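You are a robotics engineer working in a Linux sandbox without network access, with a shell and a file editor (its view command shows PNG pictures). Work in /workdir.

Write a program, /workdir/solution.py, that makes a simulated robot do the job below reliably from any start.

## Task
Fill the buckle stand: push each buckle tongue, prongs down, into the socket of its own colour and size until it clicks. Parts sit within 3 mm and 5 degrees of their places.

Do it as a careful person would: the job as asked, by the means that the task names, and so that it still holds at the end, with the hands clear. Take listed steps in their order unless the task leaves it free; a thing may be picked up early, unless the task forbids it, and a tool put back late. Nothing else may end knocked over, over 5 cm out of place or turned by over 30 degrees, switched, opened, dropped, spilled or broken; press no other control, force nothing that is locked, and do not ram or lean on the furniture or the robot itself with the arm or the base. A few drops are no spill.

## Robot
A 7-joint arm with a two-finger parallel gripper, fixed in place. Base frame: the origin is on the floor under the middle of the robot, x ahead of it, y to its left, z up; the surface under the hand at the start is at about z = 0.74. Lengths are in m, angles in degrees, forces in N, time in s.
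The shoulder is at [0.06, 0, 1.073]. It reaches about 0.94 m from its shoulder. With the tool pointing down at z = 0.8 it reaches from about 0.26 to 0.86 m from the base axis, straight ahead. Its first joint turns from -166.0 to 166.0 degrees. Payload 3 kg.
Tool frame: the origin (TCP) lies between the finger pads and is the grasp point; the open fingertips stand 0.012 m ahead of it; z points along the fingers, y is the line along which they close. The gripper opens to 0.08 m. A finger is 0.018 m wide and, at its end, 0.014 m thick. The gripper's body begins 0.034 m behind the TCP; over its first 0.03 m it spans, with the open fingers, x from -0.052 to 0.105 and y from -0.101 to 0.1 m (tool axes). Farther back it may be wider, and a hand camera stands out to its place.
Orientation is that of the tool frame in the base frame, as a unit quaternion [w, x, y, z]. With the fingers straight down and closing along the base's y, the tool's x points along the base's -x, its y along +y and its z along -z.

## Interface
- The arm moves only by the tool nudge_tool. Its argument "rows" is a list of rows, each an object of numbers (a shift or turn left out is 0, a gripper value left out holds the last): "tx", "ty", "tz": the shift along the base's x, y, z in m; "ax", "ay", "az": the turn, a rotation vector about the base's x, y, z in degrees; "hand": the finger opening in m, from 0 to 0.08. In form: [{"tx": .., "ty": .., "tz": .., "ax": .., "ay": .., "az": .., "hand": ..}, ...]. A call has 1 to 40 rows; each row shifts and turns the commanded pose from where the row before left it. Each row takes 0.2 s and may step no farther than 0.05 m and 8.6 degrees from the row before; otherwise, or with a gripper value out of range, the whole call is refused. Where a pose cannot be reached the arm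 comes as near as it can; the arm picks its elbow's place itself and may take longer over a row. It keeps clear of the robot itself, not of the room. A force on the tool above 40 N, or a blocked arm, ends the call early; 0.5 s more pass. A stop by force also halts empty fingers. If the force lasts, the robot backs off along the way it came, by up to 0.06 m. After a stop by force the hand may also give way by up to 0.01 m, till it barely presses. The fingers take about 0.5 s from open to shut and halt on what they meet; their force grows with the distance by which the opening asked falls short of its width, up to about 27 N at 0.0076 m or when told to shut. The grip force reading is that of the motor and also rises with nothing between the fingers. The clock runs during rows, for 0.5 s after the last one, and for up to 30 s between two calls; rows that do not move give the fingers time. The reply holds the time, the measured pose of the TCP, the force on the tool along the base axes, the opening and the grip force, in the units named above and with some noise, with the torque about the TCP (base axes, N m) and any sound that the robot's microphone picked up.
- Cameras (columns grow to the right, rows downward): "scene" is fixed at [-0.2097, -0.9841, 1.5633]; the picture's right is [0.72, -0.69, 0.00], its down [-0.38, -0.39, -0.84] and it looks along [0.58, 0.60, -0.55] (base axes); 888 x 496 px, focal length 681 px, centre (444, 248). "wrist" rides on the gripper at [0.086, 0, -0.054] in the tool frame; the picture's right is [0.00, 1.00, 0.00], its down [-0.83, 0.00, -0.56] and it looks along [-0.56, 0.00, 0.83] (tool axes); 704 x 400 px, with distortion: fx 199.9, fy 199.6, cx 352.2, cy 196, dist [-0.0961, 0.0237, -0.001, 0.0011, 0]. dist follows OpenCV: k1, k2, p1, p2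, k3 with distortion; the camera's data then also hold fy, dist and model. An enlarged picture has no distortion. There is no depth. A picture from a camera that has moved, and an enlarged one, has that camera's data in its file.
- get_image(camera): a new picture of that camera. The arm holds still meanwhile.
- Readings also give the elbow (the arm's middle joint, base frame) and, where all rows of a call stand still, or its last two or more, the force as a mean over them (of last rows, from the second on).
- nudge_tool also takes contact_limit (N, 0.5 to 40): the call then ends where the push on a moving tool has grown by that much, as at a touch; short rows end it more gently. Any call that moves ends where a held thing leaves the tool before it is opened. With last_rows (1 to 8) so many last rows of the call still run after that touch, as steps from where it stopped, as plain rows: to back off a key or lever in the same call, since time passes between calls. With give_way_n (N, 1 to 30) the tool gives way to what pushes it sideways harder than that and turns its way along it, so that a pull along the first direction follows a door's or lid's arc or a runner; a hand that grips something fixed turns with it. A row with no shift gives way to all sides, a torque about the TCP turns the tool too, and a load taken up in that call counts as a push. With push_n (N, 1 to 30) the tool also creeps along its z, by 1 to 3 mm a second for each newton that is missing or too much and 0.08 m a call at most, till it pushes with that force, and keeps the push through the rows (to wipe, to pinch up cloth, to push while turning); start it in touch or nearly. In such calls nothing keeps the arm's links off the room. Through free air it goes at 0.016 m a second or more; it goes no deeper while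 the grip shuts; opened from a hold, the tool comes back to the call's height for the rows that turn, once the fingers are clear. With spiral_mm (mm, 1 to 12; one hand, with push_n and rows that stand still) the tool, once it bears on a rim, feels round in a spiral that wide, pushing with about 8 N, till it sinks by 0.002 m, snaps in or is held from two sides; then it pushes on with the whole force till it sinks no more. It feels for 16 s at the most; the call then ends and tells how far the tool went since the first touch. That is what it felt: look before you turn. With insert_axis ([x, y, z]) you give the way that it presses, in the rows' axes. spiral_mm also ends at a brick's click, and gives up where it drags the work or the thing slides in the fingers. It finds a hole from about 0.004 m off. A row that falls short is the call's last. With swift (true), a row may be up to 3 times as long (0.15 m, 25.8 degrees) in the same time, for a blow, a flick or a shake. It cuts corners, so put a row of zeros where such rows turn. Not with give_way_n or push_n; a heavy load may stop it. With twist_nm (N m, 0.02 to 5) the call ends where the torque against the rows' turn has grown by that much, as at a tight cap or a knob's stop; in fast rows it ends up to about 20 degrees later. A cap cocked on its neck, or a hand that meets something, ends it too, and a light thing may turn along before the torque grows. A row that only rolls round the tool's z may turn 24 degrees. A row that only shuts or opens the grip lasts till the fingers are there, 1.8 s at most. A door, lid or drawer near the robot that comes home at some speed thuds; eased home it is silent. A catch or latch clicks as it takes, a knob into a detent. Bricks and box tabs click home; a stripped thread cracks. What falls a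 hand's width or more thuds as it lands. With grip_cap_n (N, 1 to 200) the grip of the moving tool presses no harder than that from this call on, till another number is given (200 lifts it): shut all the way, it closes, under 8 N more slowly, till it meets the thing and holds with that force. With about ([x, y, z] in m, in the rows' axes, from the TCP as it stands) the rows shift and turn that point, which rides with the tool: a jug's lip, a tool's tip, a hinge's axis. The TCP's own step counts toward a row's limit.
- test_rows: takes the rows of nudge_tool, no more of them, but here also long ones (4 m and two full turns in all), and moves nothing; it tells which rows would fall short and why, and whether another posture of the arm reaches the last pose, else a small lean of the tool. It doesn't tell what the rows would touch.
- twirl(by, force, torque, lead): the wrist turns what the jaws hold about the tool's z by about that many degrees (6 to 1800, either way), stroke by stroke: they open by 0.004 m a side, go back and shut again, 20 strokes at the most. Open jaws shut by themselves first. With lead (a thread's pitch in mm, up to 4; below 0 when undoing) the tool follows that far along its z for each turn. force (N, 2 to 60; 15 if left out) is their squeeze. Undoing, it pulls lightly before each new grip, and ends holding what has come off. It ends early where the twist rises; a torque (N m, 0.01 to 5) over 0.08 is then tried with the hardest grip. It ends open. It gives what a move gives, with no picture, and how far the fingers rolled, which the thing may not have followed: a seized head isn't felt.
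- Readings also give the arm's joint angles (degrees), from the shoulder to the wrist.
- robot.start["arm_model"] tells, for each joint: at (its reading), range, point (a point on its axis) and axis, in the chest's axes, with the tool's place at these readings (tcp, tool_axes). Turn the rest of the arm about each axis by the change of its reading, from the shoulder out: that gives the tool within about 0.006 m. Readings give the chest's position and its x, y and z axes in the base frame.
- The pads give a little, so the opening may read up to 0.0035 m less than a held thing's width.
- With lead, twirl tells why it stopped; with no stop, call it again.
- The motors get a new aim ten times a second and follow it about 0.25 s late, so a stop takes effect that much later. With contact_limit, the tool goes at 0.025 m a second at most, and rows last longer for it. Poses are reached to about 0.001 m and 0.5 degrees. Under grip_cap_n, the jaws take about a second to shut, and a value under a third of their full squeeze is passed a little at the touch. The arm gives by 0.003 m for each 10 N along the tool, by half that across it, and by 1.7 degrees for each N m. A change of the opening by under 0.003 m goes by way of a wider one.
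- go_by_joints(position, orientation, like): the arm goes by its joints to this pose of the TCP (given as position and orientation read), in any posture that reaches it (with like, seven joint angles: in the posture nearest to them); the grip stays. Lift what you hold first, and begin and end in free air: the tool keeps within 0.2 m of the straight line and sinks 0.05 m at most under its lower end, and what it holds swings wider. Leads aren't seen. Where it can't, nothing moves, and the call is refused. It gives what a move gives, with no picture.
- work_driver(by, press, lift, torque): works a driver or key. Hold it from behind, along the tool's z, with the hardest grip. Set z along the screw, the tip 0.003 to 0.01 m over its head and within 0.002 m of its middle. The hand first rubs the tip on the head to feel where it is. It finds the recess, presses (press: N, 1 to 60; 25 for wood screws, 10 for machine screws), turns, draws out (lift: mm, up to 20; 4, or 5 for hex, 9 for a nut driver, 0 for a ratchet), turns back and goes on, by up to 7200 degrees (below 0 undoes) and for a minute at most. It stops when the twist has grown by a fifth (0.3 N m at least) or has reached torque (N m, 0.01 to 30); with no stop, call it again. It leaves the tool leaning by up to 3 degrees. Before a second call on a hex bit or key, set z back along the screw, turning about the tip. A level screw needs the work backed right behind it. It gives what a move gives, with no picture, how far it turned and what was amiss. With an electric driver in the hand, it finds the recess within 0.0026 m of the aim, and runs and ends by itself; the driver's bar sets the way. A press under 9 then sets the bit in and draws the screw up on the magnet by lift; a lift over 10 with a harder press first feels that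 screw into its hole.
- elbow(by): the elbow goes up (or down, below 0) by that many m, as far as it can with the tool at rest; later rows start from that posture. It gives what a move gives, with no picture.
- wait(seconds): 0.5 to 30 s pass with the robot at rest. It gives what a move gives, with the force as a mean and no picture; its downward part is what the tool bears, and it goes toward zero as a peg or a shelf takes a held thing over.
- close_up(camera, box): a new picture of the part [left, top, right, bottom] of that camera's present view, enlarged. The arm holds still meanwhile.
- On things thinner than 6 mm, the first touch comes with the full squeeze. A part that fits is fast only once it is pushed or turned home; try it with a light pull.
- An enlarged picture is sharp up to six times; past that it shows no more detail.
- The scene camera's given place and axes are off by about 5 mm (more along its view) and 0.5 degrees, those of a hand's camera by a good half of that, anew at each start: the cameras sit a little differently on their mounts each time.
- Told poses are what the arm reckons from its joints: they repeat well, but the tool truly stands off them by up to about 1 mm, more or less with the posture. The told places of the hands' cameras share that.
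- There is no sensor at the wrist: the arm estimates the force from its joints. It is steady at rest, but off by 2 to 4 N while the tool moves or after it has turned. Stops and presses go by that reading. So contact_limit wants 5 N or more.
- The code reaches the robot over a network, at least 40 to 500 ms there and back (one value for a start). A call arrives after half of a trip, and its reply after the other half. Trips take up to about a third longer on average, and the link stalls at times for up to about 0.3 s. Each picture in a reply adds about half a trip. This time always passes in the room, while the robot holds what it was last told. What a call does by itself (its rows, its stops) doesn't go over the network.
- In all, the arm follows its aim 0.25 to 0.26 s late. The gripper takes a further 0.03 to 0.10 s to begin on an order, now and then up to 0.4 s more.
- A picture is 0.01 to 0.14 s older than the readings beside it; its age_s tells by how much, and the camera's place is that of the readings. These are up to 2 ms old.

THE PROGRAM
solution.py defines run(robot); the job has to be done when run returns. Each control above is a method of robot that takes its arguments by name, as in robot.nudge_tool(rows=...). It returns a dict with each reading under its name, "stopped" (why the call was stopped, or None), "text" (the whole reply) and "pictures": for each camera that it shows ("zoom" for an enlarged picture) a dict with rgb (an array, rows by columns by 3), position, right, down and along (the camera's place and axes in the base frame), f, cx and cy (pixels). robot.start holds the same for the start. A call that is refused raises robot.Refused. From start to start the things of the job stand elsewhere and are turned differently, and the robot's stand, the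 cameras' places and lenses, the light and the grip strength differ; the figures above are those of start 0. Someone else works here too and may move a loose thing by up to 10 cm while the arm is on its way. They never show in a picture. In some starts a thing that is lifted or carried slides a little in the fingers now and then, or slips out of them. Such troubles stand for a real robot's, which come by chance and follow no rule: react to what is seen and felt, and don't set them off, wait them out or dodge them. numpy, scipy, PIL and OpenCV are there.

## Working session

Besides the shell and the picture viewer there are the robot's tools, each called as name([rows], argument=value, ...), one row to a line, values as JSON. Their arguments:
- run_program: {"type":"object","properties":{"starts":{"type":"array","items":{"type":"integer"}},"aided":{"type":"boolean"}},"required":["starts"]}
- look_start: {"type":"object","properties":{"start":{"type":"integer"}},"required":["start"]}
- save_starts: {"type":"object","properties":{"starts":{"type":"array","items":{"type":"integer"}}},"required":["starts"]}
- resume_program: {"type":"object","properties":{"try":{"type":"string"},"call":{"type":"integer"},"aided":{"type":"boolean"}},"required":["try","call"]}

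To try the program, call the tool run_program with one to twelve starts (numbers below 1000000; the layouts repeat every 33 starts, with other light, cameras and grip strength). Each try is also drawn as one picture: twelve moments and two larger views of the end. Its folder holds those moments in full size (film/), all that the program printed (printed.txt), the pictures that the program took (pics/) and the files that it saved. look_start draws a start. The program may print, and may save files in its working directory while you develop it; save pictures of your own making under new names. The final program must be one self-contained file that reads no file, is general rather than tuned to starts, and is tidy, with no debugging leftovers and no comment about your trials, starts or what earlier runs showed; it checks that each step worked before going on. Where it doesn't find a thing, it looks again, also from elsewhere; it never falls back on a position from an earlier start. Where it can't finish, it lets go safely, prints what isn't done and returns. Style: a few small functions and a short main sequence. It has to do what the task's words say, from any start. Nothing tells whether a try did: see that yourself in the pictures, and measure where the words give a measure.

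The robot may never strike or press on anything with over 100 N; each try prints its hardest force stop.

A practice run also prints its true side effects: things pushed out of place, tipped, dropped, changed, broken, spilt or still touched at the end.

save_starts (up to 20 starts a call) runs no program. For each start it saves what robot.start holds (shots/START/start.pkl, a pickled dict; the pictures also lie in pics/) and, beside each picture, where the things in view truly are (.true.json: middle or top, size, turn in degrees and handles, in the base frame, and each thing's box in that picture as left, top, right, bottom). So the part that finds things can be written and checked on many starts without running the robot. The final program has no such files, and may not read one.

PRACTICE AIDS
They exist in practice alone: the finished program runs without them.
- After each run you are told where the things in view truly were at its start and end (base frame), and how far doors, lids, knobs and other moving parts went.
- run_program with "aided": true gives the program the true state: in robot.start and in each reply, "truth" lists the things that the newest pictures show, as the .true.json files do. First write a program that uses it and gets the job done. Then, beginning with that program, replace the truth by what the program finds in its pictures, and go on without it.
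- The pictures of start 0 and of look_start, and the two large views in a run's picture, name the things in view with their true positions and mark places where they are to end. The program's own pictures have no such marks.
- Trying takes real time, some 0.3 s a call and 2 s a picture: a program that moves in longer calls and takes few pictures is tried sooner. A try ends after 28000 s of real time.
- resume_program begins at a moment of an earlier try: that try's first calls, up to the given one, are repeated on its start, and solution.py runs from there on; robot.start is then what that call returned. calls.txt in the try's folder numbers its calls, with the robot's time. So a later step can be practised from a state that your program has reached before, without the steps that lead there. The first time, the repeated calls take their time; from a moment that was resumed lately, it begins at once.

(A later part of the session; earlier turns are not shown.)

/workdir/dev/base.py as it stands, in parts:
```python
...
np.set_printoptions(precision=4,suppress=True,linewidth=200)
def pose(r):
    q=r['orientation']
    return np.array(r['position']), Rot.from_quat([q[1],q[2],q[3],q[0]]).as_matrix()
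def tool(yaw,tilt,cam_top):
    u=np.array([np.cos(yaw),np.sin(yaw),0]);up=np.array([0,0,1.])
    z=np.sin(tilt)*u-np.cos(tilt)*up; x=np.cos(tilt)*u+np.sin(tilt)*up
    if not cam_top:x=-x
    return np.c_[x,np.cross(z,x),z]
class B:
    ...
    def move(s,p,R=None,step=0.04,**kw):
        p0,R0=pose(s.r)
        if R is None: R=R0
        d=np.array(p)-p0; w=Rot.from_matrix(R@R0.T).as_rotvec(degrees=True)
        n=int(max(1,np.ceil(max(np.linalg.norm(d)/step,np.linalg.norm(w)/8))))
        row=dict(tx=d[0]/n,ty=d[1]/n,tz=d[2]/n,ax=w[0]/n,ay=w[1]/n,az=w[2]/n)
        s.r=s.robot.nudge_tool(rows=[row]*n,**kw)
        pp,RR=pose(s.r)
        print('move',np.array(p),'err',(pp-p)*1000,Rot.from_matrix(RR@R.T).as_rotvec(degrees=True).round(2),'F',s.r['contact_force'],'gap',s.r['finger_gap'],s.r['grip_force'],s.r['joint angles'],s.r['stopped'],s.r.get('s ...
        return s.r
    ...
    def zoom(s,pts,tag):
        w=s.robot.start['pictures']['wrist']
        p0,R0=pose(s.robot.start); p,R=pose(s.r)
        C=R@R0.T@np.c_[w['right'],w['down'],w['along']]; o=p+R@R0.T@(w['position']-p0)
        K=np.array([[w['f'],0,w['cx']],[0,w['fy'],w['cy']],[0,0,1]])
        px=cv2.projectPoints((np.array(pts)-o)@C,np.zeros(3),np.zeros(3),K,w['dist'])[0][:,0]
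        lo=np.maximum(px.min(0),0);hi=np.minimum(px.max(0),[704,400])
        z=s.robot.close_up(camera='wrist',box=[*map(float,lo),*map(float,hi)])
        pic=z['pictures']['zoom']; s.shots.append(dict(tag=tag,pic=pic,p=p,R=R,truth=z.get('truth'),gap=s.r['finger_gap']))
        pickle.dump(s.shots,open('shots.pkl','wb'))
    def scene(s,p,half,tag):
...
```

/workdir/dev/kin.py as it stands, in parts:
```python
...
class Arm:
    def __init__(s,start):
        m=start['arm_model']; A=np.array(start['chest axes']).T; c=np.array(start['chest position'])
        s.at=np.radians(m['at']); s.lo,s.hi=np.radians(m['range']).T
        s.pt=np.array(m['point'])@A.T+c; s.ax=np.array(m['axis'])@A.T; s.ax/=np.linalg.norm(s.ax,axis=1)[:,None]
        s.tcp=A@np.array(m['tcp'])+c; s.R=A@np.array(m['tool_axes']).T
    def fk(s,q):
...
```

View /workdir/dev/t.png

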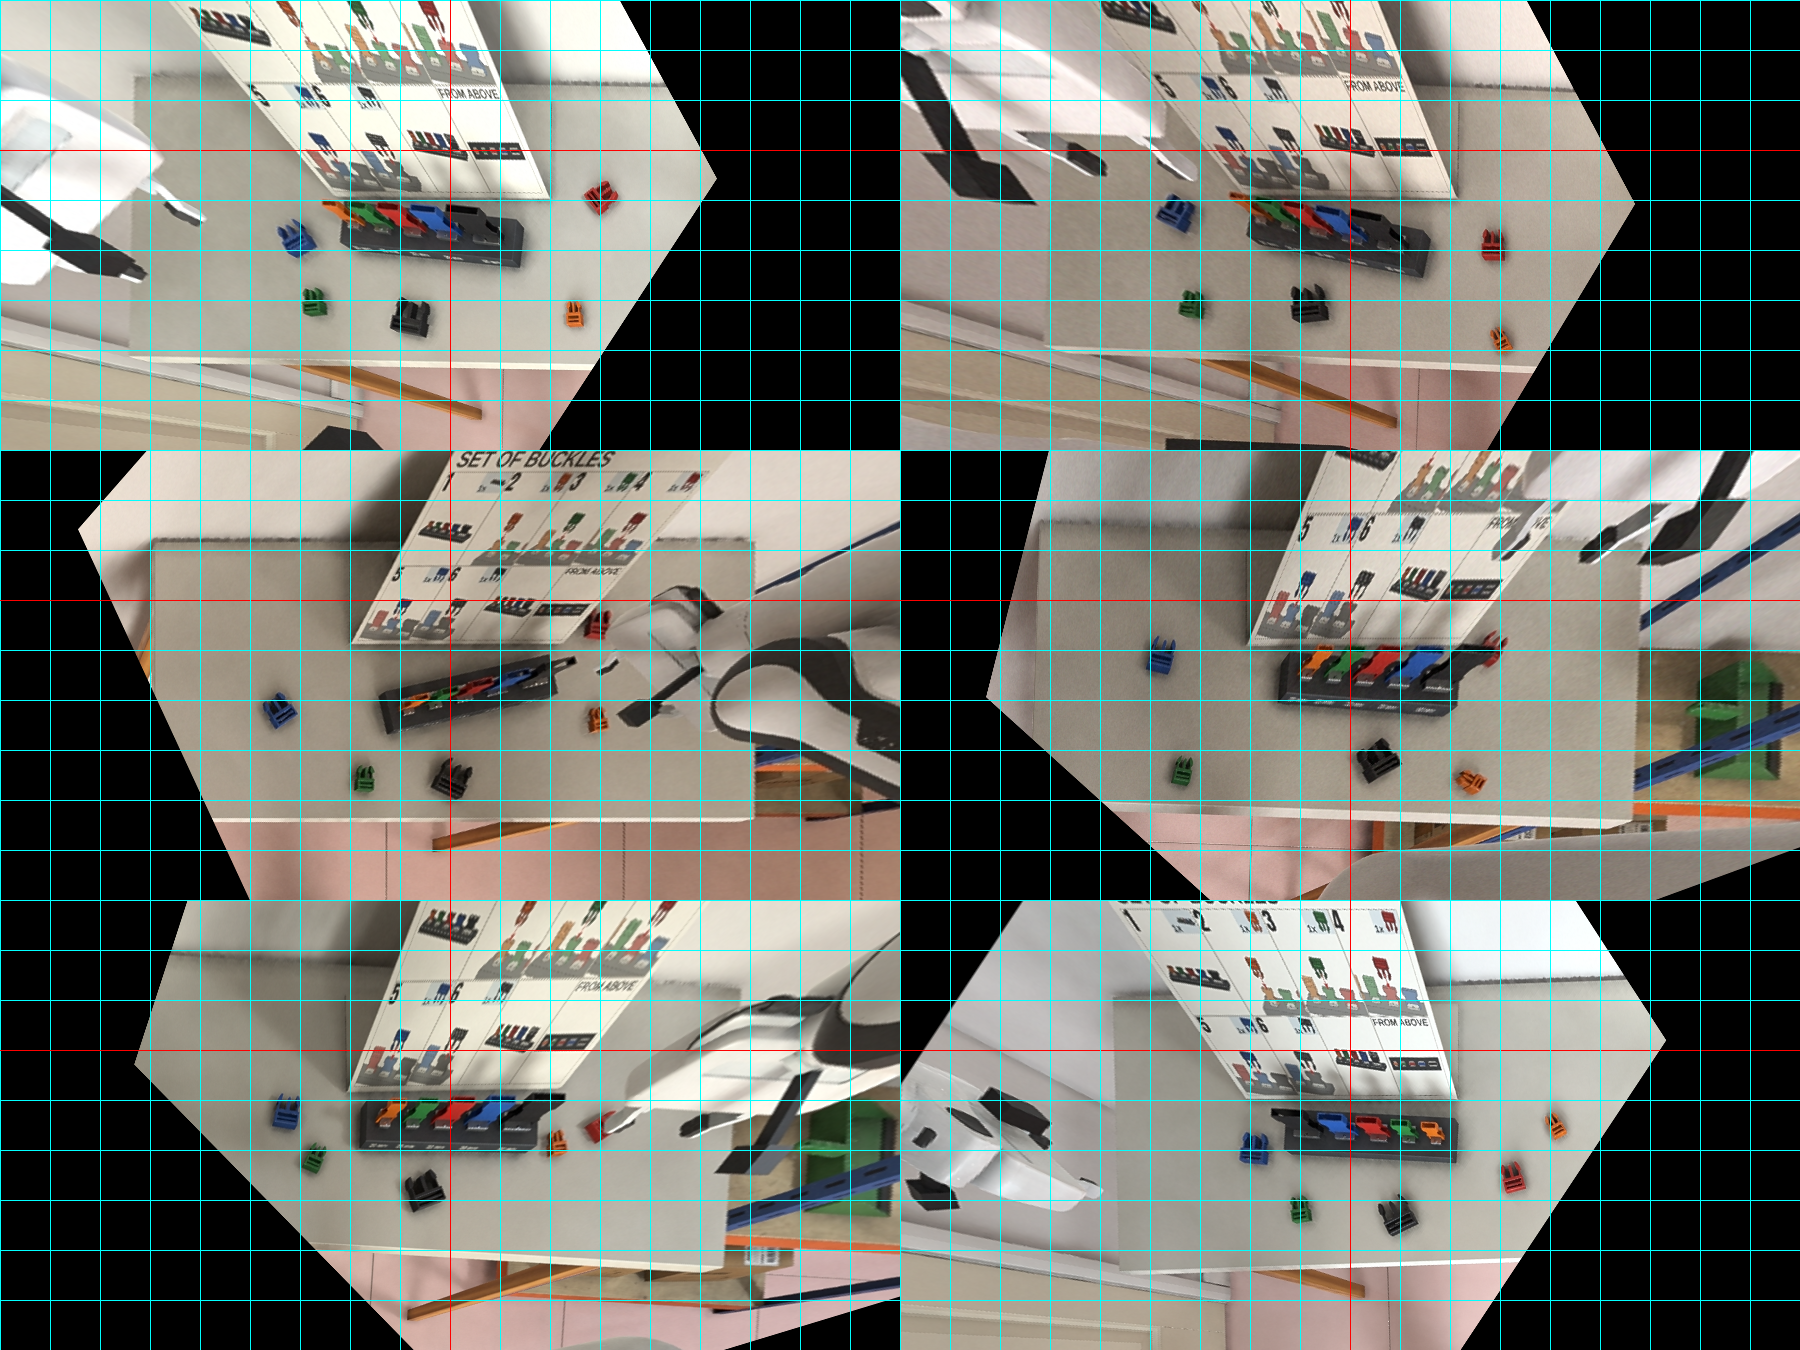

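```bash
cd /workdir; python3 - <<'E'
import pickle,numpy as np
for i in range(0,33,3):
    s=pickle.load(open(f'shots/{i}/start.pkl','rb')); a,b=s['pictures']['scene'],s['pictures']['wrist']
    from scipy.spatial.transform import Rotation as Rot
    q=s['orientation'];R=Rot.from_quat([*q[1:],q[0]]).as_matrix()
    print(i,a['rgb'].shape,a['f'],'dist' in a,b['rgb'].shape,b['f'],b['fy'],b['cx'],b['cy'],b['dist'],(R.T@(b['position']-s['position'])).round(4),(R.T@b['along']).round(3),s['arm_model']['range'][5:])
E
mkdir -p src; cat > src/a_core.py <<'E'
"""Fill the buckle stand.

The tongues lie flat and have to go in prongs down.  Each is gripped across its body with the
hand leaning 45 degrees, so that a quarter turn sets it upright with the hand leaning clear of the
stand.  Tongue and socket are then measured in the same hand-camera pictures, by fitting their
outlines, and the tongue is pushed home.  Poses are 4 x 4 matrices; lengths are in metres.
"""
import itertools

import cv2
import numpy as np
from scipy.ndimage import gaussian_filter1d, map_coordinates
from scipy.optimize import least_squares
from scipy.spatial import ConvexHull
from scipy.spatial.transform import Rotation

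MM = 0.001
TABLE = 0.74
UP = np.array([0.0, 0.0, 1.0])
inv, norm = np.linalg.inv, np.linalg.norm


class Trouble(Exception):
    """A step did not work."""


# ---------------------------------------------------------------- geometry

def frame(place=(0, 0, 0), turn=(0, 0, 0)):
    """The pose at a place, turned by a rotation vector in degrees."""
    pose = np.eye(4)
    pose[:3, :3] = cv2.Rodrigues(np.radians(np.array(turn, float)))[0]
    pose[:3, 3] = place
    return pose


def apply(pose, points):
    return np.asarray(points) @ pose[:3, :3].T + pose[:3, 3]


def raised(pose, height):
    return frame(UP * height) @ pose


def turn_between(a, b):
    """The rotation vector, in base axes and degrees, that takes pose a to pose b."""
    return Rotation.from_matrix(b[:3, :3] @ a[:3, :3].T).as_rotvec(degrees=True)


def box(x, y, z):
    """The corners of a box with limits in mm."""
    return np.array(list(itertools.product(x, y, z))) * MM


def slab(outline, half):
    """The corners of a plate with an (x, z) outline and a half thickness in mm."""
    return np.array([(x, y, z) for x, z in outline for y in (-half, half)]) * MM


class Shape:
    """Convex solids (colour, corners), with points along the edges of the traced ones."""

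    def __init__(self, traced, plain=(), spacing=MM):
        self.solids = list(traced) + list(plain)
        self.corners = np.vstack([corners for _, corners in self.solids])
        hulls = [ConvexHull(corners) for _, corners in self.solids]
        self.faces = [np.unique(hull.equations.round(7), axis=0) for hull in hulls]
        rows = []
        for index, hull in enumerate(hulls[:len(traced)]):
            for face, slot in np.ndindex(hull.neighbors.shape):
                other = hull.neighbors[face, slot]
                one, two = hull.equations[[face, other], :3]
                if other > face and one @ two < 0.9999:
                    a, b = hull.points[np.delete(hull.simplices[face], slot)]
                    count = int(norm(b - a) / spacing)
                    rows += [[index, *(a + (b - a) * (k + 0.5) / count), *(b - a), *one, *two]
                             for k in range(count)]
        rows = np.array(rows)
        self.owner = rows[:, 0].astype(int)
        self.points, self.along, self.one, self.two = np.split(rows[:, 1:], 4, axis=1)
        self.colours = np.array([colour for colour, _ in self.solids])[self.owner]

    def outline(self, eye):
        """The edge points where a colour ends as seen from the eye, and their outward directions."""
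        rays = self.points - eye
        one, two = (-(rays * n).sum(1) / norm(rays, axis=1) for n in (self.one, self.two))
        # A face seen at a glancing angle mirrors its surroundings and so counts as not seen.
        ids = np.flatnonzero((np.maximum(one, two) > 0.33) & (np.minimum(one, two) < 0.25))
        front = np.where((one > two)[ids, None], self.one[ids], self.two[ids])
        back = (self.one + self.two)[ids] - front
        back -= front * (back * front).sum(1)[:, None]
        out = np.cross(rays[ids], self.along[ids])
        out *= (np.sign((out * back).sum(1)) / norm(out, axis=1))[:, None]
        rays, seen = rays[ids] + out * 0.6 * MM, np.ones(len(ids), bool)
        for index, faces in enumerate(self.faces):
            slope = rays @ faces[:, :3].T + 1e-12
            hit = -(faces[:, :3] @ eye + faces[:, 3]) / slope
            enter = np.where(slope < 0, hit, -np.inf).max(1)
            crossed = (enter < np.where(slope > 0, hit, np.inf).min(1)) & (self.owner[ids] != index)
            seen &= ~(crossed & ((enter < 1.002) | (self.colours[ids] == self.solids[index][0])))
        return ids[seen], out[seen]


# ---------------------------------------------------------------- the parts

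class Buckle:
    """One buckle size.  Tongue axes: x across, y through, z from the shoulder away from the prongs."""

    def __init__(self, colour, width, slot):
        k, h = (width - 40) / 18, width / 2
        self.colour, self.width = colour, width * MM
        half, body, prong, barb = 6.25 + 0.93 * k, 24.2 + 2.4 * k, 30 + 8.4 * k, 12.95 + 3.5 * k
        rim, wall = 73.5 + 9 * k, 6.65 + 0.95 * k
        self.thick, self.body, self.prong = (13.5 + 2 * k) * MM, body * MM, prong * MM
        self.mouth = np.array([slot, 0, rim]) * MM
        guide = [(2.56 + 0.8 * k, 1), (2.56 + 0.8 * k, -23.15 - 6.6 * k), (1.17 + 0.4 * k, -25.85 - 7.2 * k)]
        stem = [(h - 2.72, 1), (h - 5.6, 1), (h - 5.26, -barb - 1), (h - 2.72, -barb - 1)]
        head = [(h - 5.26, -barb), (h - 0.46, -14.25 - 3.9 * k), (h - 0.58, -19.55 - 5.35 * k),
                (h - 3.38, -26 - 7.3 * k), (h - 5.95, -prong), (h - 8.95 - 1.3 * k, -prong),
                (h - 8.2 - 1.1 * k, -17.85 - 4.7 * k)]
        side = [box((h - 3.9, h), (-half, half), (0, body)), slab(stem, 3.95 + 0.8 * k), slab(head, 3.95 + 0.8 * k)]
        solids = [box((-h, h), (-half, half), (0, 6.1)), box((-h, h), (-half, half), (body - 4.2, body)),
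                  box((2 - h, h - 2), (-5.7, 5.7), (11.35 + 1.2 * k, 15.6 + k)),
                  slab(guide + [(-x, z) for x, z in guide], 4.2 + k)] + side + [s * (-1, 1, 1) for s in side]
        self.tongue = Shape([(colour, s) for s in solids], spacing=0.8 * MM)
        across, through, waist = (slot - h, slot + h), (-wall, wall), h - 4 - 0.6 * k
        self.socket = [(colour, box(across, through, (rim - barb - 0.5, rim))),
                       (colour, box(across, through, (38.9, 42.3)))]
        self.waist = (colour, box((slot - waist, slot + waist), through, (24, rim - barb)))


BUCKLES = [Buckle('orange', 28, -133), Buckle('green', 33, -80.3), Buckle('red', 40, -21.4),
           Buckle('blue', 46, 43.75), Buckle('black', 58, 117)]
BASE = box((-164.7, 164.7), (-39.3, 39.3), (0, 24.3))


def stand_shape(filled=()):
    seated = [(b.colour, box((-b.width / 2 / MM, b.width / 2 / MM), (-7, 7), (0, b.body / MM)) + b.mouth)
              for b in filled]
    return Shape([('black', BASE)] + [s for b in BUCKLES for s in b.socket],
                 [b.waist for b in BUCKLES] + seated, spacing=1.5 * MM)


# ---------------------------------------------------------------- pictures

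TINTS = {'orange': (1, 0, -1), 'green': (-0.6, 1, -0.4), 'red': (1, -0.8, -0.2), 'blue': (-0.8, -0.2, 1)}


class View:
    """A picture without distortion, white-balanced, with its camera's pose."""

    def __init__(self, picture, correction=np.eye(4)):
        self.picture = picture
        self.pose = frame(picture['position'])
        self.pose[:3, :3] = Rotation.from_matrix(
            np.c_[picture['right'], picture['down'], picture['along']]).as_matrix()
        self.pose = self.pose @ correction
        self.focal, self.centre = picture['f'], np.array([picture['cx'], picture['cy']])
        rgb = cv2.GaussianBlur(picture['rgb'].astype('f4'), (0, 0), 0.8)
        some = rgb[::4, ::4].reshape(-1, 3)
        paleness = 2 * some.min(1) - some.max(1)
        self.rgb = rgb * (0.6 / np.median(some[paleness >= np.percentile(paleness, 60)], axis=0).clip(1))
        self.light = self.rgb.mean(2)
        self.size = np.array(self.light.shape[::-1])
        self.maps = {}

    def strength(self, colour):
        """A map that is high on things of this colour, whatever their shading."""
        if colour not in self.maps:
            if colour in TINTS:
                self.maps[colour] = 0.5 * (self.rgb @ np.float32(TINTS[colour])) / (self.light + 0.12)
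            else:
                self.maps[colour] = np.log(self.light + 0.06) * (0.35 if colour == 'white' else -0.35)
        return self.maps[colour]

    def project(self, pose, points):
        seen = apply(inv(self.pose) @ pose, points)
        return seen[:, :2] / seen[:, 2:].clip(0.01) * self.focal + self.centre

    def edges(self, shape, pose, reach):
        """For the outline's points: ids, pixels, normals, and the offset and weight of the edge found."""
        ids, out = shape.outline((inv(pose) @ self.pose)[:3, 3])
        pixels = self.project(pose, shape.points[ids])
        inside = ((pixels > 3) & (pixels < self.size - 3)).all(1)
        ids, out, pixels = ids[inside], out[inside], pixels[inside]
        normals = (self.project(pose, shape.points[ids] + shape.along[ids] * 0.001) - pixels)[:, ::-1] * (1, -1)
        outward = self.project(pose, shape.points[ids] + out * 0.1 * MM) - pixels
        normals *= (np.sign((normals * outward).sum(1)) / norm(normals, axis=1).clip(1e-9))[:, None]
        steps = np.arange(-reach - 2, reach + 2.1, 0.5)
        probes = pixels[:, None] + steps[:, None] * normals[:, None] - 0.5
        profile = np.zeros(probes.shape[:2])
        for colour in set(shape.colours[ids]):
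            own = shape.colours[ids] == colour
            profile[own] = map_coordinates(self.strength(colour), [probes[own, :, 1], probes[own, :, 0]],
                                           order=1, mode='nearest')
        fall = -2 * gaussian_filter1d(profile, 1.5, axis=1, order=1)
        before, here, after = fall[:, :-2], fall[:, 1:-1], fall[:, 2:]
        merit = ((here >= before) & (here > after)) * here.clip(0, 0.08) * np.exp(-0.5 * (steps[1:-1] / reach) ** 2)
        best = np.arange(len(ids)), merit.argmax(1)
        bend = np.minimum(before - 2 * here + after, -1e-9)[best]
        offsets = steps[1:-1][best[1]] + 0.25 * ((before - after)[best] / bend).clip(-1, 1)
        weights = ((here[best] - 0.01) / 0.04).clip(0, 1) * (merit[best] > 0)
        return ids, pixels, normals, offsets, weights


def fit(view, shape, pose, free, reach=12):
    """Move the pose until the shape's outline lies on the picture's edges.

    free gives, per own axis of the shape, how far it may plausibly shift (mm) and turn (degrees);
    reach is the first search range in pixels.  Returns the pose and the share of the outline matched.
    """
    units, moved = np.array(free) * [MM, MM, MM, 1, 1, 1], np.zeros(6)
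    nudges = [frame(step[:3], step[3:]) for step in np.diag(units) * 1e-3]
    for span in np.repeat(np.geomspace(reach, 2.5, 4), 3):
        ids, pixels, normals, offsets, weights = view.edges(shape, pose, span)
        if weights.sum() < 15:
            return pose, 0.0
        slopes = np.array([((view.project(pose @ nudge, shape.points[ids]) - pixels) * normals).sum(1) * 1e3
                           for nudge in nudges] + [np.full(len(ids), 0.5)]).T
        trust = weights / (1 + (offsets / (0.3 * span)) ** 2) / span ** 2
        step = np.linalg.solve(slopes.T @ (slopes * trust[:, None]) + np.eye(7),
                               slopes.T @ (trust * offsets) - np.r_[moved, 0])[:6]
        moved += step
        pose = pose @ frame((step * units)[:3], (step * units)[3:])
    return pose, float(np.mean((weights > 0.2) & (np.abs(offsets) < 1.5)))


# ---------------------------------------------------------------- the arm

def hand_spheres(gap):
    """Spheres (x, y, z, radius) in tool axes that cover the fingers, the hand and its camera."""
    finger = gap / 2 / MM
    spheres = [(93, 0, -64, 20), (55, 0, -80, 12), (0, 0, -130, 46), (0, 0, -185, 58)]
    for side in (-1, 1):
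        spheres += [(0, side * (finger + 7), 1, 10), (0, side * (finger + 17), -22, 12), (-45, side * 11, -53, 9),
                    (0, side * 80, -118, 30), (0, side * 91, -46, 15)]
        spheres += [(0, side * y, z, r) for y in (12, 36, 60, 82) for z, r in ((-56, 23), (-82, 27))]
    return np.array(spheres) * MM


class Kinematics:
    """Forward and inverse kinematics from the robot's own arm model; angles in degrees."""

    def __init__(self, start):
        model, chest = start['arm_model'], frame(start['chest position'])
        chest[:3, :3] = np.transpose(start['chest axes'])
        self.at, (self.low, self.high) = np.array(model['at']), np.transpose(model['range'])
        self.points, self.axes = apply(chest, model['point']), np.array(model['axis']) @ chest[:3, :3].T
        self.axes /= norm(self.axes, axis=1)[:, None]
        self.tool = frame(model['tcp'])
        self.tool[:3, :3] = Rotation.from_matrix(np.transpose(model['tool_axes'])).as_matrix()
        self.tool = chest @ self.tool

    def forward(self, joints):
        """The tool's pose, and a point and the axis of each joint."""
        turns = Rotation.from_rotvec(self.axes * (joints - self.at)[:, None], degrees=True).as_matrix()
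        pose, points, axes = np.eye(4), [], []
        for turn, point, axis in zip(turns, self.points, self.axes):
            points.append(pose[:3, :3] @ point + pose[:3, 3])
            axes.append(pose[:3, :3] @ axis)
            pose[:3, :3] = pose[:3, :3] @ turn
            pose[:3, 3] = points[-1] - pose[:3, :3] @ point
        return pose @ self.tool, np.array(points), np.array(axes)

    def solve(self, goal, joints, margin=8, stiffness=0.3):
        """Joint angles near the given ones that reach the goal, or None.  Stiffness 0: its place only."""
        low, high = self.low + margin, self.high - margin
        for _ in range(40):
            pose, points, axes = self.forward(joints)
            error = np.r_[goal[:3, 3] - pose[:3, 3], stiffness * np.radians(turn_between(pose, goal))]
            if norm(error) < 0.5 * MM:
                return joints
            slopes = np.vstack([np.cross(axes, pose[:3, 3] - points).T, stiffness * axes.T])
            for _ in range(2):
                step = np.degrees(slopes.T @ np.linalg.solve(slopes @ slopes.T + 4e-4 * np.eye(6), error))
                slopes[:, ((joints <= low) & (step < 0)) | ((joints >= high) & (step > 0))] = 0
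            joints = (joints + step * min(1, 25 / max(np.abs(step).max(), 1e-6))).clip(low, high)
        return None

    def postures(self, goal):
        """The different elbow-up postures that reach the goal."""
        heading, found = np.degrees(np.arctan2(goal[1, 3], goal[0, 3] - self.points[0, 0])), []
        for forearm, roll in itertools.product((0, 75, -75, 145, -145), (30, -140)):
            joints = self.solve(goal, np.array([heading, 30, 0, 115, forearm, 25, roll], float))
            if joints is not None and abs(joints[2]) < 75 and all(np.abs(joints - j).max() > 25 for j in found):
                found.append(joints)
        return found
E
cat > dev/exp.py <<'E'

exec(open('/workdir/dev/base.py').read().split('class B')[0].replace('def pose','def pose0')) if False else None
import pickle
np.set_printoptions(precision=4,suppress=True,linewidth=200)
class B:
    def __init__(s,robot):
        s.robot=robot; s.r=robot.start; s.shots=[]; s.kin=Kinematics(robot.start)
        s.cam=inv(s.pose())@View(robot.start['pictures']['wrist']).pose
    def pose(s):
        q=s.r['orientation']; T=frame(s.r['position']); T[:3,:3]=Rotation.from_quat([*q[1:],q[0]]).as_matrix(); return T
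    def show(s,tag,T=None):
        P=s.pose(); r=s.r
        print(tag,'t',r['clock'],'p',P[:3,3],'' if T is None else f"err {((P-T)[:3,3]*1000).round(1)} {turn_between(T,P).round(2)}",'F',r['contact_force'],'gap',r['finger_gap'],r['grip_force'],r['joint angles'],r['stopped'],[l for l in r['text'].split('\n') if l.split(':')[0] not in('clock','position','orientation','contact_force','torque','finger_gap','grip_force','joint angles','elbow','chest position','chest axes') and 'joints allow' not in l])
    def move(s,T,step=0.04,**kw):
        P=s.pose(); d=(T-P)[:3,3]; w=turn_between(P,T)
        n=int(max(1,np.ceil(max(norm(d)/step,norm(w)/8))))
        row=dict(zip(['tx','ty','tz','ax','ay','az'],map(float,np.r_[d,w]/n)))
        s.r=s.robot.nudge_tool(rows=[row]*n,**kw); s.show('move',T)
    def rows(s,rows,**kw):
        s.r=s.robot.nudge_tool(rows=rows,**kw); s.show('rows '+str(rows[0]))
    def joints(s,like):
        T=s.kin.forward(like)[0]; q=Rotation.from_matrix(T[:3,:3]).as_quat()
        s.r=s.robot.go_by_joints(position=[float(x) for x in T[:3,3]],orientation=[q[3],q[0],q[1],q[2]],like=[float(x) for x in like])
        s.show('joints '+str(like.round(1)),T)
    def travel(s,q1,n=None):
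        q0=np.array(s.r['joint angles']); T0,T1=s.kin.forward(q0)[0],s.kin.forward(q1)[0]
        n=n or int(np.ceil(np.abs(q1-q0).max()/40))
        for t in np.arange(1,n+1)/n:
            s.joints(s.kin.solve(T0+(T1-T0)*t*np.c_[np.zeros((4,3)),np.ones(4)],q0+(q1-q0)*t,stiffness=0))
    def zoom(s,pts,tag):
        w=s.robot.start['pictures']['wrist']
        K=np.array([[w['f'],0,w['cx']],[0,w['fy'],w['cy']],[0,0,1]])
        px=cv2.projectPoints(apply(inv(s.pose()@s.cam),pts),np.zeros(3),np.zeros(3),K,w['dist'])[0][:,0]
        lo=np.maximum(px.min(0)-12,0);hi=np.minimum(px.max(0)+12,[704,400])
        z=s.robot.close_up(camera='wrist',box=[*map(float,lo),*map(float,hi)])
        pic=z['pictures']['zoom']; s.shots.append(dict(tag=tag,pic=pic,T=s.pose(),truth=z.get('truth'),gap=s.r['finger_gap'],fits=[]))
        return View(pic)
    def fit(s,view,shape,pose,free,reach,name):
        P,sc=fit(view,shape,pose,free,reach); s.shots[-1]['fits'].append((name,P,sc)); pickle.dump(s.shots,open('shots.pkl','wb'))
        D=inv(pose)@P; print('fit',name,'score %.2f'%sc,'moved',(D[:3,3]*1000).round(2),turn_between(np.eye(4),D).round(2)); return P
    def scene(s,p,half):
        cam=s.robot.start['pictures']['scene']; c=np.array(p)-cam['position']
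        px=cam['cx']+cam['f']*(c@cam['right'])/(c@cam['along']); py=cam['cy']+cam['f']*(c@cam['down'])/(c@cam['along'])
        h=half*cam['f']/(c@cam['along'])
        z=s.robot.close_up(camera='scene',box=[max(0,px-h),max(0,py-h),min(888,px+h),min(496,py+h)]); s.shots.append(dict(tag='scene',pic=z['pictures']['zoom'],fits=[],truth=z.get('truth'))); pickle.dump(s.shots,open('shots.pkl','wb'))
def lying(b,t):
    a=np.radians(t['yaw']+90);u=np.array([np.cos(a),np.sin(a),0]); T=frame(np.array(t['centre'])-u*(b.prong-b.body)/2); T[2,3]=TABLE+b.thick/2
    T[:3,:3]=np.c_[np.cross(UP,-u),UP,-u]; return T
def grasp(b,al):
    s,c=np.sin(np.radians(al)),np.cos(np.radians(al)); z=np.array([0,-c,-s]);x=np.array([0,s,-c])
    G=frame([0,0.012*c+0.009*s+0.0015-b.thick/2,0.012*s+0.009*c+0.002]); G[:3,:3]=np.c_[x,np.cross(z,x),z]; return G
def run(robot):
    B_=B(robot); r=B_; T={t['name'].split()[0]:t for t in robot.start['truth']}
    S=frame([*T['buckle']['centre'][:2],TABLE],[0,0,T['buckle']['yaw']]); flip=frame(turn=[0,0,180 if S[:3,1]@S[:3,3]>0 else 0])
    filled=[]
    for b in [BUCKLES[4],BUCKLES[0]]:
        L=lying(b,T[b.colour]); G=grasp(b,45); pre=raised(L@G,0.05)
        q=min([q for q in r.kin.postures(pre)],key=lambda q:abs(q[2])+0.2*abs(q[4]-120))
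        r.travel(r.kin.solve(raised(pre,0.08),q)); r.move(pre)
        v=r.zoom(apply(L,b.tongue.corners),'pre'); L=r.fit(v,b.tongue,L,[5,3,5,.3,5,.3],20,b.colour); L[2,3]=TABLE+b.thick/2
        r.rows([dict(hand=b.width+0.02)])
        r.move(raised(L@G,0.02)); r.move(L@G,step=0.005,contact_limit=8)
        r.rows([dict(hand=0)])
        H=inv(r.pose())@L
        v=r.zoom(apply(L,b.tongue.corners),'gripped'); H=inv(r.pose())@r.fit(v,b.tongue,L,[5,5,5,5,3,3],20,b.colour)
        r.move(raised(r.pose(),0.10))
        v=r.zoom(apply(r.pose()@H,b.tongue.corners),'lifted'); H=inv(r.pose())@r.fit(v,b.tongue,r.pose()@H,[5,5,5,5,3,3],12,b.colour)
        seat=S@frame(b.mouth)@flip
        hover=raised(seat,b.prong+0.012)@inv(H)
        q=min(r.kin.postures(hover),key=lambda q:np.abs(q-r.r['joint angles']).sum())
        r.travel(r.kin.solve(frame(seat[:3,1]*0.08)@hover,q)); r.move(hover)
        for k in range(2):
            v=r.zoom(apply(r.pose()@H,b.tongue.corners),'hover'); H=inv(r.pose())@r.fit(v,b.tongue,r.pose()@H,[5,5,5,5,3,3],12,b.colour)
            v=r.zoom(apply(S,box((-90,90),(-30,30),(20,80))+b.mouth*[1,0,0]),'stand'); S=r.fit(v,stand_shape(filled),S,[5,5,5,.4,.4,2],16,'stand')
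            seat=S@frame(b.mouth)@flip
            r.move(raised(seat,b.prong+0.008)@inv(H))
        r.scene(seat[:3,3],0.06)
        r.rows([dict(tz=-0.003)]*4,contact_limit=8)
        for k in range(30):
            r.rows([dict(tz=-0.002)])
            d=(inv(seat)@r.pose()@H)[:3,3]*1000; print('   shoulder',d.round(1),'F',seat[:3,:3].T@r.r['contact_force'])
            if r.r['contact_force'][2]>30 or r.r['stopped'] or d[2]<-2: break
        v=r.zoom(apply(r.pose()@H,b.tongue.corners),'pushed'); r.scene(seat[:3,3],0.06)
        r.move(raised(r.pose(),0.003)); r.rows([dict(tz=0.001)]*5,contact_limit=8)
        r.rows([dict(hand=b.width+0.008)]); r.move(frame(-r.pose()[:3,2]*0.05)@r.pose()); filled.append(b)
        v=r.zoom(apply(seat,b.tongue.corners),'done'); r.move(frame(seat[:3,1]*0.05+UP*0.05)@r.pose())
E
cat src/a_core.py dev/exp.py > solution.py
```

```text
0 (496, 888, 3) 681.4 False (400, 704, 3) 199.9 199.6 352.2 196.0 [-0.0961  0.0237 -0.001   0.0011  0.    ] [ 0.0872  0.0002 -0.0535] [-0.562  0.     0.827] [[-33.0, 179.0], [-209.0, 119.0]]
3 (496, 888, 3) 681.4 False (400, 704, 3) 199.9 199.6 352.2 196.0 [-0.0961  0.0237 -0.001   0.0011  0.    ] [ 0.0868 -0.0007 -0.0534] [-0.562  0.     0.827] [[-33.0, 179.0], [-209.0, 119.0]]
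6 (496, 888, 3) 681.4 False (400, 704, 3) 199.9 199.6 352.2 196.0 [-0.0961  0.0237 -0.001   0.0011  0.    ] [ 0.0863  0.0008 -0.0536] [-0.562  0.002  0.827] [[-33.0, 179.0], [-209.0, 119.0]]
9 (496, 888, 3) 497.9 False (400, 704, 3) 199.9 199.6 352.2 196.0 [-0.0961  0.0237 -0.001   0.0011  0.    ] [ 0.0871  0.     -0.0538] [-0.561 -0.     0.828] [[-33.0, 179.0], [-209.0, 119.0]]
12 (496, 888, 3) 603.3 False (400, 704, 3) 199.9 199.6 352.2 196.0 [-0.0961  0.0237 -0.001   0.0011  0.    ] [ 0.0862  0.0007 -0.0536] [-0.563 -0.     0.827] [[-33.0, 179.0], [-209.0, 119.0]]
15 (496, 888, 3) 507.3 False (400, 704, 3) 199.9 199.6 352.2 196.0 [-0.0961  0.0237 -0.001   0.0011  0.    ] [ 0.0867 -0.0006 -0.0537] [-0.563  0.     0.826] [[-33.0, 179.0], [-209.0, 119.0]]
18 (496, 888, 3) 621.0 False (400, 704, 3) 199.9 199.6 352.2 196.0 [-0.0961  0.0237 -0.001   0.0011  0.    ] [ 0.0866 -0.0006 -0.0539] [-0.562 -0.     0.827] [[-33.0, 179.0], [-209.0, 119.0]]
21 (496, 888, 3) 558.9 False (400, 704, 3) 199.9 199.6 352.2 196.0 [-0.0961  0.0237 -0.001   0.0011  0.    ] [ 0.0872 -0.0003 -0.0536] [-0.564 -0.001  0.826] [[-33.0, 179.0], [-209.0, 119.0]]
24 (496, 888, 3) 681.4 False (400, 704, 3) 199.9 199.6 352.2 196.0 [-0.0961  0.0237 -0.001   0.0011  0.    ] [ 0.0857 -0.0007 -0.0537] [-0.563  0.001  0.827] [[-33.0, 179.0], [-209.0, 119.0]]
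27 (496, 888, 3) 592.8 False (400, 704, 3) 199.9 199.6 352.2 196.0 [-0.0961  0.0237 -0.001   0.0011  0.    ] [ 0.0868 -0.0009 -0.0537] [-0.562 -0.     0.827] [[-33.0, 179.0], [-209.0, 119.0]]
30 (496, 888, 3) 681.4 False (400, 704, 3) 199.9 199.6 352.2 196.0 [-0.0961  0.0237 -0.001   0.0011  0.    ] [ 0.0871 -0.0005 -0.0535] [-0.563 -0.001  0.827] [[-33.0, 179.0], [-209.0, 119.0]]
```

run_program(starts=[1], aided=true)

```text
start 1: the program crashed; ended at 16 s after 12 calls; force stops 0; side effects: buckle black is still touched; picture: runs/007_start1/film.png
truly, at the start (base frame, m): buckle stand middle [0.66, 0.377, 0.781], turned 130.0 degrees; orange buckle tongue middle [0.923, 0.132, 0.746], turned -18.0 degrees; green buckle tongue middle [0.458, 0.386, 0.746], turned -37.0 degrees; red buckle tongue middle [0.791, 0.123, 0.747], turned -32.0 degrees; blue buckle tongue middle [0.484, 0.535, 0.747], turned -52.0 degrees; black buckle tongue middle [0.58, 0.239, 0.748], turned -21.0 degrees
truly, at the end (base frame, m): buckle stand middle [0.66, 0.377, 0.781], turned 130.0 degrees; orange buckle tongue middle [0.923, 0.132, 0.746], turned -18.0 degrees; green buckle tongue middle [0.458, 0.386, 0.746], turned -37.0 degrees; red buckle tongue middle [0.791, 0.123, 0.747], turned -32.0 degrees; blue buckle tongue middle [0.484, 0.535, 0.747], turned -52.0 degrees; black buckle tongue middle [0.58, 0.238, 0.848], turned -21.0 degrees; leaflet middle [0.757, 0.529, 0.873], turned -47.0 degrees
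.6  59.6  41.2  51. ] t 3.6 p [0.4983 0.2899 0.9366] err [-0.1 -0.3 -0.5] [ 0.02 -0.2  -0.13] F [-1.3, -3.2, 1.3] gap 0.0801 0.0 [26.8, 6.2, 0.1, 135.8, 60.1, 41.0, 50.7] None []
joints [ 14.4  15.4   4.9 132.6  90.6  31.6  48.5] t 5.3 p [0.5719 0.2174 0.8859] err [ 0.2 -0.3 -0.4] [ 0.22  0.24 -0.05] F [-1.2, -2.5, 0.1] gap 0.0801 0.0 [15.8, 15.5, 3.3, 132.6, 90.7, 32.3, 48.7] None []
move t 6.6 p [0.5718 0.2182 0.8071] err [-0.   0.4  0.8] [-0.33 -0.25  0.23] F [-1.1, -2.3, 0.3] gap 0.0801 0.0 [15.2, 27.1, 4.0, 127.9, 100.9, 31.8, 35.2] None []
fit black score 0.76 moved [ 0.92 -3.61 -0.94] [-0.04  0.27  0.02]
rows {'hand': 0.078} t 8.3 p [0.5716 0.218  0.8069]  F [-0.5, -2.0, 2.0] gap 0.0801 0.2 [15.2, 27.0, 4.0, 127.9, 100.9, 31.8, 35.4] None ['mean force: [-0.34, -1.83, 1.87]']
move t 9.4 p [0.5735 0.2188 0.7758] err [ 0.4  0.5 -0.6] [ 0.21 -0.04 -0.09] F [-0.9, -0.8, 2.4] gap 0.0801 0.1 [14.8, 32.1, 4.0, 125.2, 103.9, 32.7, 31.2] None []
move t 11.1 p [0.5731 0.2181 0.7568] err [-0.  -0.2  0.4] [ 0.21 -0.04 -0.09] F [0.3, -0.4, -0.6] gap 0.0801 0.1 [14.7, 34.9, 3.9, 123.8, 105.8, 33.0, 28.6] None []
rows {'hand': 0} t 12.8 p [0.573  0.2182 0.7568]  F [0.4, -1.3, -0.4] gap 0.0575 32.8 [14.7, 34.9, 3.9, 123.8, 105.8, 33.0, 28.6] None ['mean force: [0.5, -1.11, -0.49]']
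fit black score 0.73 moved [-0.13 -3.22 -0.27] [ 0.11 -0.1   0.29]
move t 15.0 p [0.5732 0.2178 0.8566] err [ 0.2 -0.4 -0.2] [-0.06  0.09  0.02] F [-0.8, -0.9, 0.2] gap 0.0575 32.4 [14.7, 19.8, 4.5, 130.9, 94.5, 31.9, 43.5] None []
fit black score 0.91 moved [-0.3  -0.1   0.45] [-0.38  0.12 -0.43]
Traceback (most recent call last):
  File "solution.py", line 358, in run
    r.travel(r.kin.solve(frame(seat[:3,1]*0.08)@hover,q)); r.move(hover)
    ~~~~~~~~^^^^^^^^^^^^^^^^^^^^^^^^^^^^^^^^^^^^^^^^^^^^^
  File "solution.py", line 313, in travel
    q0=np.array(s.r['joint angles']); T0,T1=s.kin.forward(q0)[0],s.kin.forward(q1)[0]
                                                                 ~~~~~~~~~~~~~^^^^
  File "solution.py", line 256, in forward
    turns = Rotation.from_rotvec(self.axes * (joints - self.at)[:, None], degrees=True).as_matrix()
                                              ~~~~~~~^~~~~~~~~
TypeError: unsupported operand type(s) for -: 'NoneType' and 'float'
```

```bash
cd /workdir; sed -i 's|r.travel(r.kin.solve(frame(seat\[:3,1\]\*0.08)@hover,q)); r.move(hover)|print("postures",np.round(r.kin.postures(hover))); r.travel(r.kin.solve(frame(seat[:3,1]*0.08)@hover,q,stiffness=0)); r.joints(q)|' dev/exp.py; cat src/a_core.py dev/exp.py > solution.py
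```

```text
(no output)
```

run_program(starts=[1], aided=true)

```text
start 1: the program crashed; ended at 66 s after 58 calls; force stops 0; side effects: none; picture: runs/008_start1/film.png
truly, at the start (base frame, m): buckle stand middle [0.66, 0.377, 0.781], turned 130.0 degrees; orange buckle tongue middle [0.923, 0.132, 0.746], turned -18.0 degrees; green buckle tongue middle [0.458, 0.386, 0.746], turned -37.0 degrees; red buckle tongue middle [0.791, 0.123, 0.747], turned -32.0 degrees; blue buckle tongue middle [0.484, 0.535, 0.747], turned -52.0 degrees; black buckle tongue middle [0.58, 0.239, 0.748], turned -21.0 degrees
truly, at the end (base frame, m): buckle stand middle [0.66, 0.377, 0.781], turned 130.0 degrees; orange buckle tongue middle [0.923, 0.132, 0.746], turned -18.0 degrees; green buckle tongue middle [0.458, 0.386, 0.746], turned -37.0 degrees; red buckle tongue middle [0.791, 0.123, 0.747], turned -32.0 degrees; blue buckle tongue middle [0.484, 0.535, 0.747], turned -52.0 degrees; black buckle tongue middle [0.585, 0.466, 0.817], turned 129.0 degrees; leaflet middle [0.757, 0.529, 0.873], turned -47.0 degrees
er [ 0.6 -0.2  0.4] F [ 0.8865  3.6746 10.8241]
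rows {'tz': -0.002} t 52.2 p [0.5787 0.4596 0.8388]  F [-3.6, -1.5, 14.6] gap 0.0575 33.1 [54.6, 43.5, -17.5, 116.8, -15.8, -25.7, 24.4] None []
   shoulder [ 0.6 -0.3  0.5] F [ 0.9966  3.6718 14.6251]
rows {'tz': -0.002} t 53.2 p [0.5787 0.4596 0.8387]  F [-4.1, -2.1, 17.8] gap 0.0575 33.0 [54.7, 43.6, -17.5, 116.8, -15.7, -25.9, 24.3] None []
   shoulder [ 0.6 -0.4  0.4] F [ 0.8222  4.4241 17.8273]
rows {'tz': -0.002} t 54.3 p [0.5787 0.4596 0.8387]  F [-4.3, -2.7, 21.5] gap 0.0575 33.1 [54.8, 43.7, -17.7, 116.8, -15.5, -26.1, 24.3] None []
   shoulder [ 0.5 -0.4  0.4] F [ 0.4541  4.9418 21.5268]
rows {'tz': -0.002} t 55.4 p [0.5787 0.4596 0.8386]  F [-5.5, -3.6, 24.6] gap 0.0575 32.8 [54.9, 43.9, -17.8, 116.7, -15.4, -26.4, 24.2] None []
   shoulder [ 0.5 -0.5  0.4] F [ 0.4906  6.4266 24.6339]
rows {'tz': -0.002} t 56.4 p [0.5787 0.4596 0.8385]  F [-6.5, -4.0, 28.3] gap 0.0575 32.8 [55.0, 44.0, -17.9, 116.7, -15.1, -26.8, 24.1] None []
   shoulder [ 0.5 -0.6  0.3] F [ 0.7832  7.4376 28.3409]
rows {'tz': -0.002} t 57.5 p [0.5787 0.4596 0.8384]  F [-4.5, -3.9, 31.6] gap 0.0575 33.2 [55.3, 44.2, -18.1, 116.7, -14.8, -27.2, 24.1] None []
   shoulder [ 0.5 -0.6  0.3] F [-0.4303  5.8101 31.624 ]
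move t 59.7 p [0.5788 0.4597 0.8383] err [ 0.1  0.1 -3.1] [0. 0. 0.] F [-2.9, -0.4, 25.7] gap 0.0575 33.0 [55.3, 44.2, -18.1, 116.8, -14.8, -27.2, 24.0] None []
rows {'tz': 0.001} t 61.5 p [0.5788 0.4597 0.8384]  F [-1.7, -0.9, 15.6] gap 0.0575 33.1 [55.2, 44.1, -18.0, 116.8, -14.9, -27.0, 24.0] None []
rows {'hand': 0.066} t 63.1 p [0.5788 0.4597 0.8384]  F [-0.9, 0.0, -1.1] gap 0.0665 0.1 [55.2, 44.0, -18.0, 116.9, -14.8, -27.1, 23.9] None ['mean force: [-0.96, -0.24, -0.58]']
move t 64.5 p [0.5498 0.4359 0.8628] err [ -1.   -0.7 -10. ] [-0.65  0.92  0.14] F [0.4, 0.0, -3.3] gap 0.0665 0.1 [57.4, 36.6, -19.6, 126.3, -14.6, -27.8, 22.5] None []
move t 66.2 p [0.5116 0.4043 0.9128] err [0.5 0.  0.2] [-0.2  -0.19  0.  ] F [-0.3, 0.3, -1.8] gap 0.0665 0.1 [62.7, 24.2, -23.8, 138.7, -12.4, -27.2, 18.5] None []
Traceback (most recent call last):
  File "solution.py", line 345, in run
    q=min([q for q in r.kin.postures(pre)],key=lambda q:abs(q[2])+0.2*abs(q[4]-120))
ValueError: min() iterable argument is empty
```

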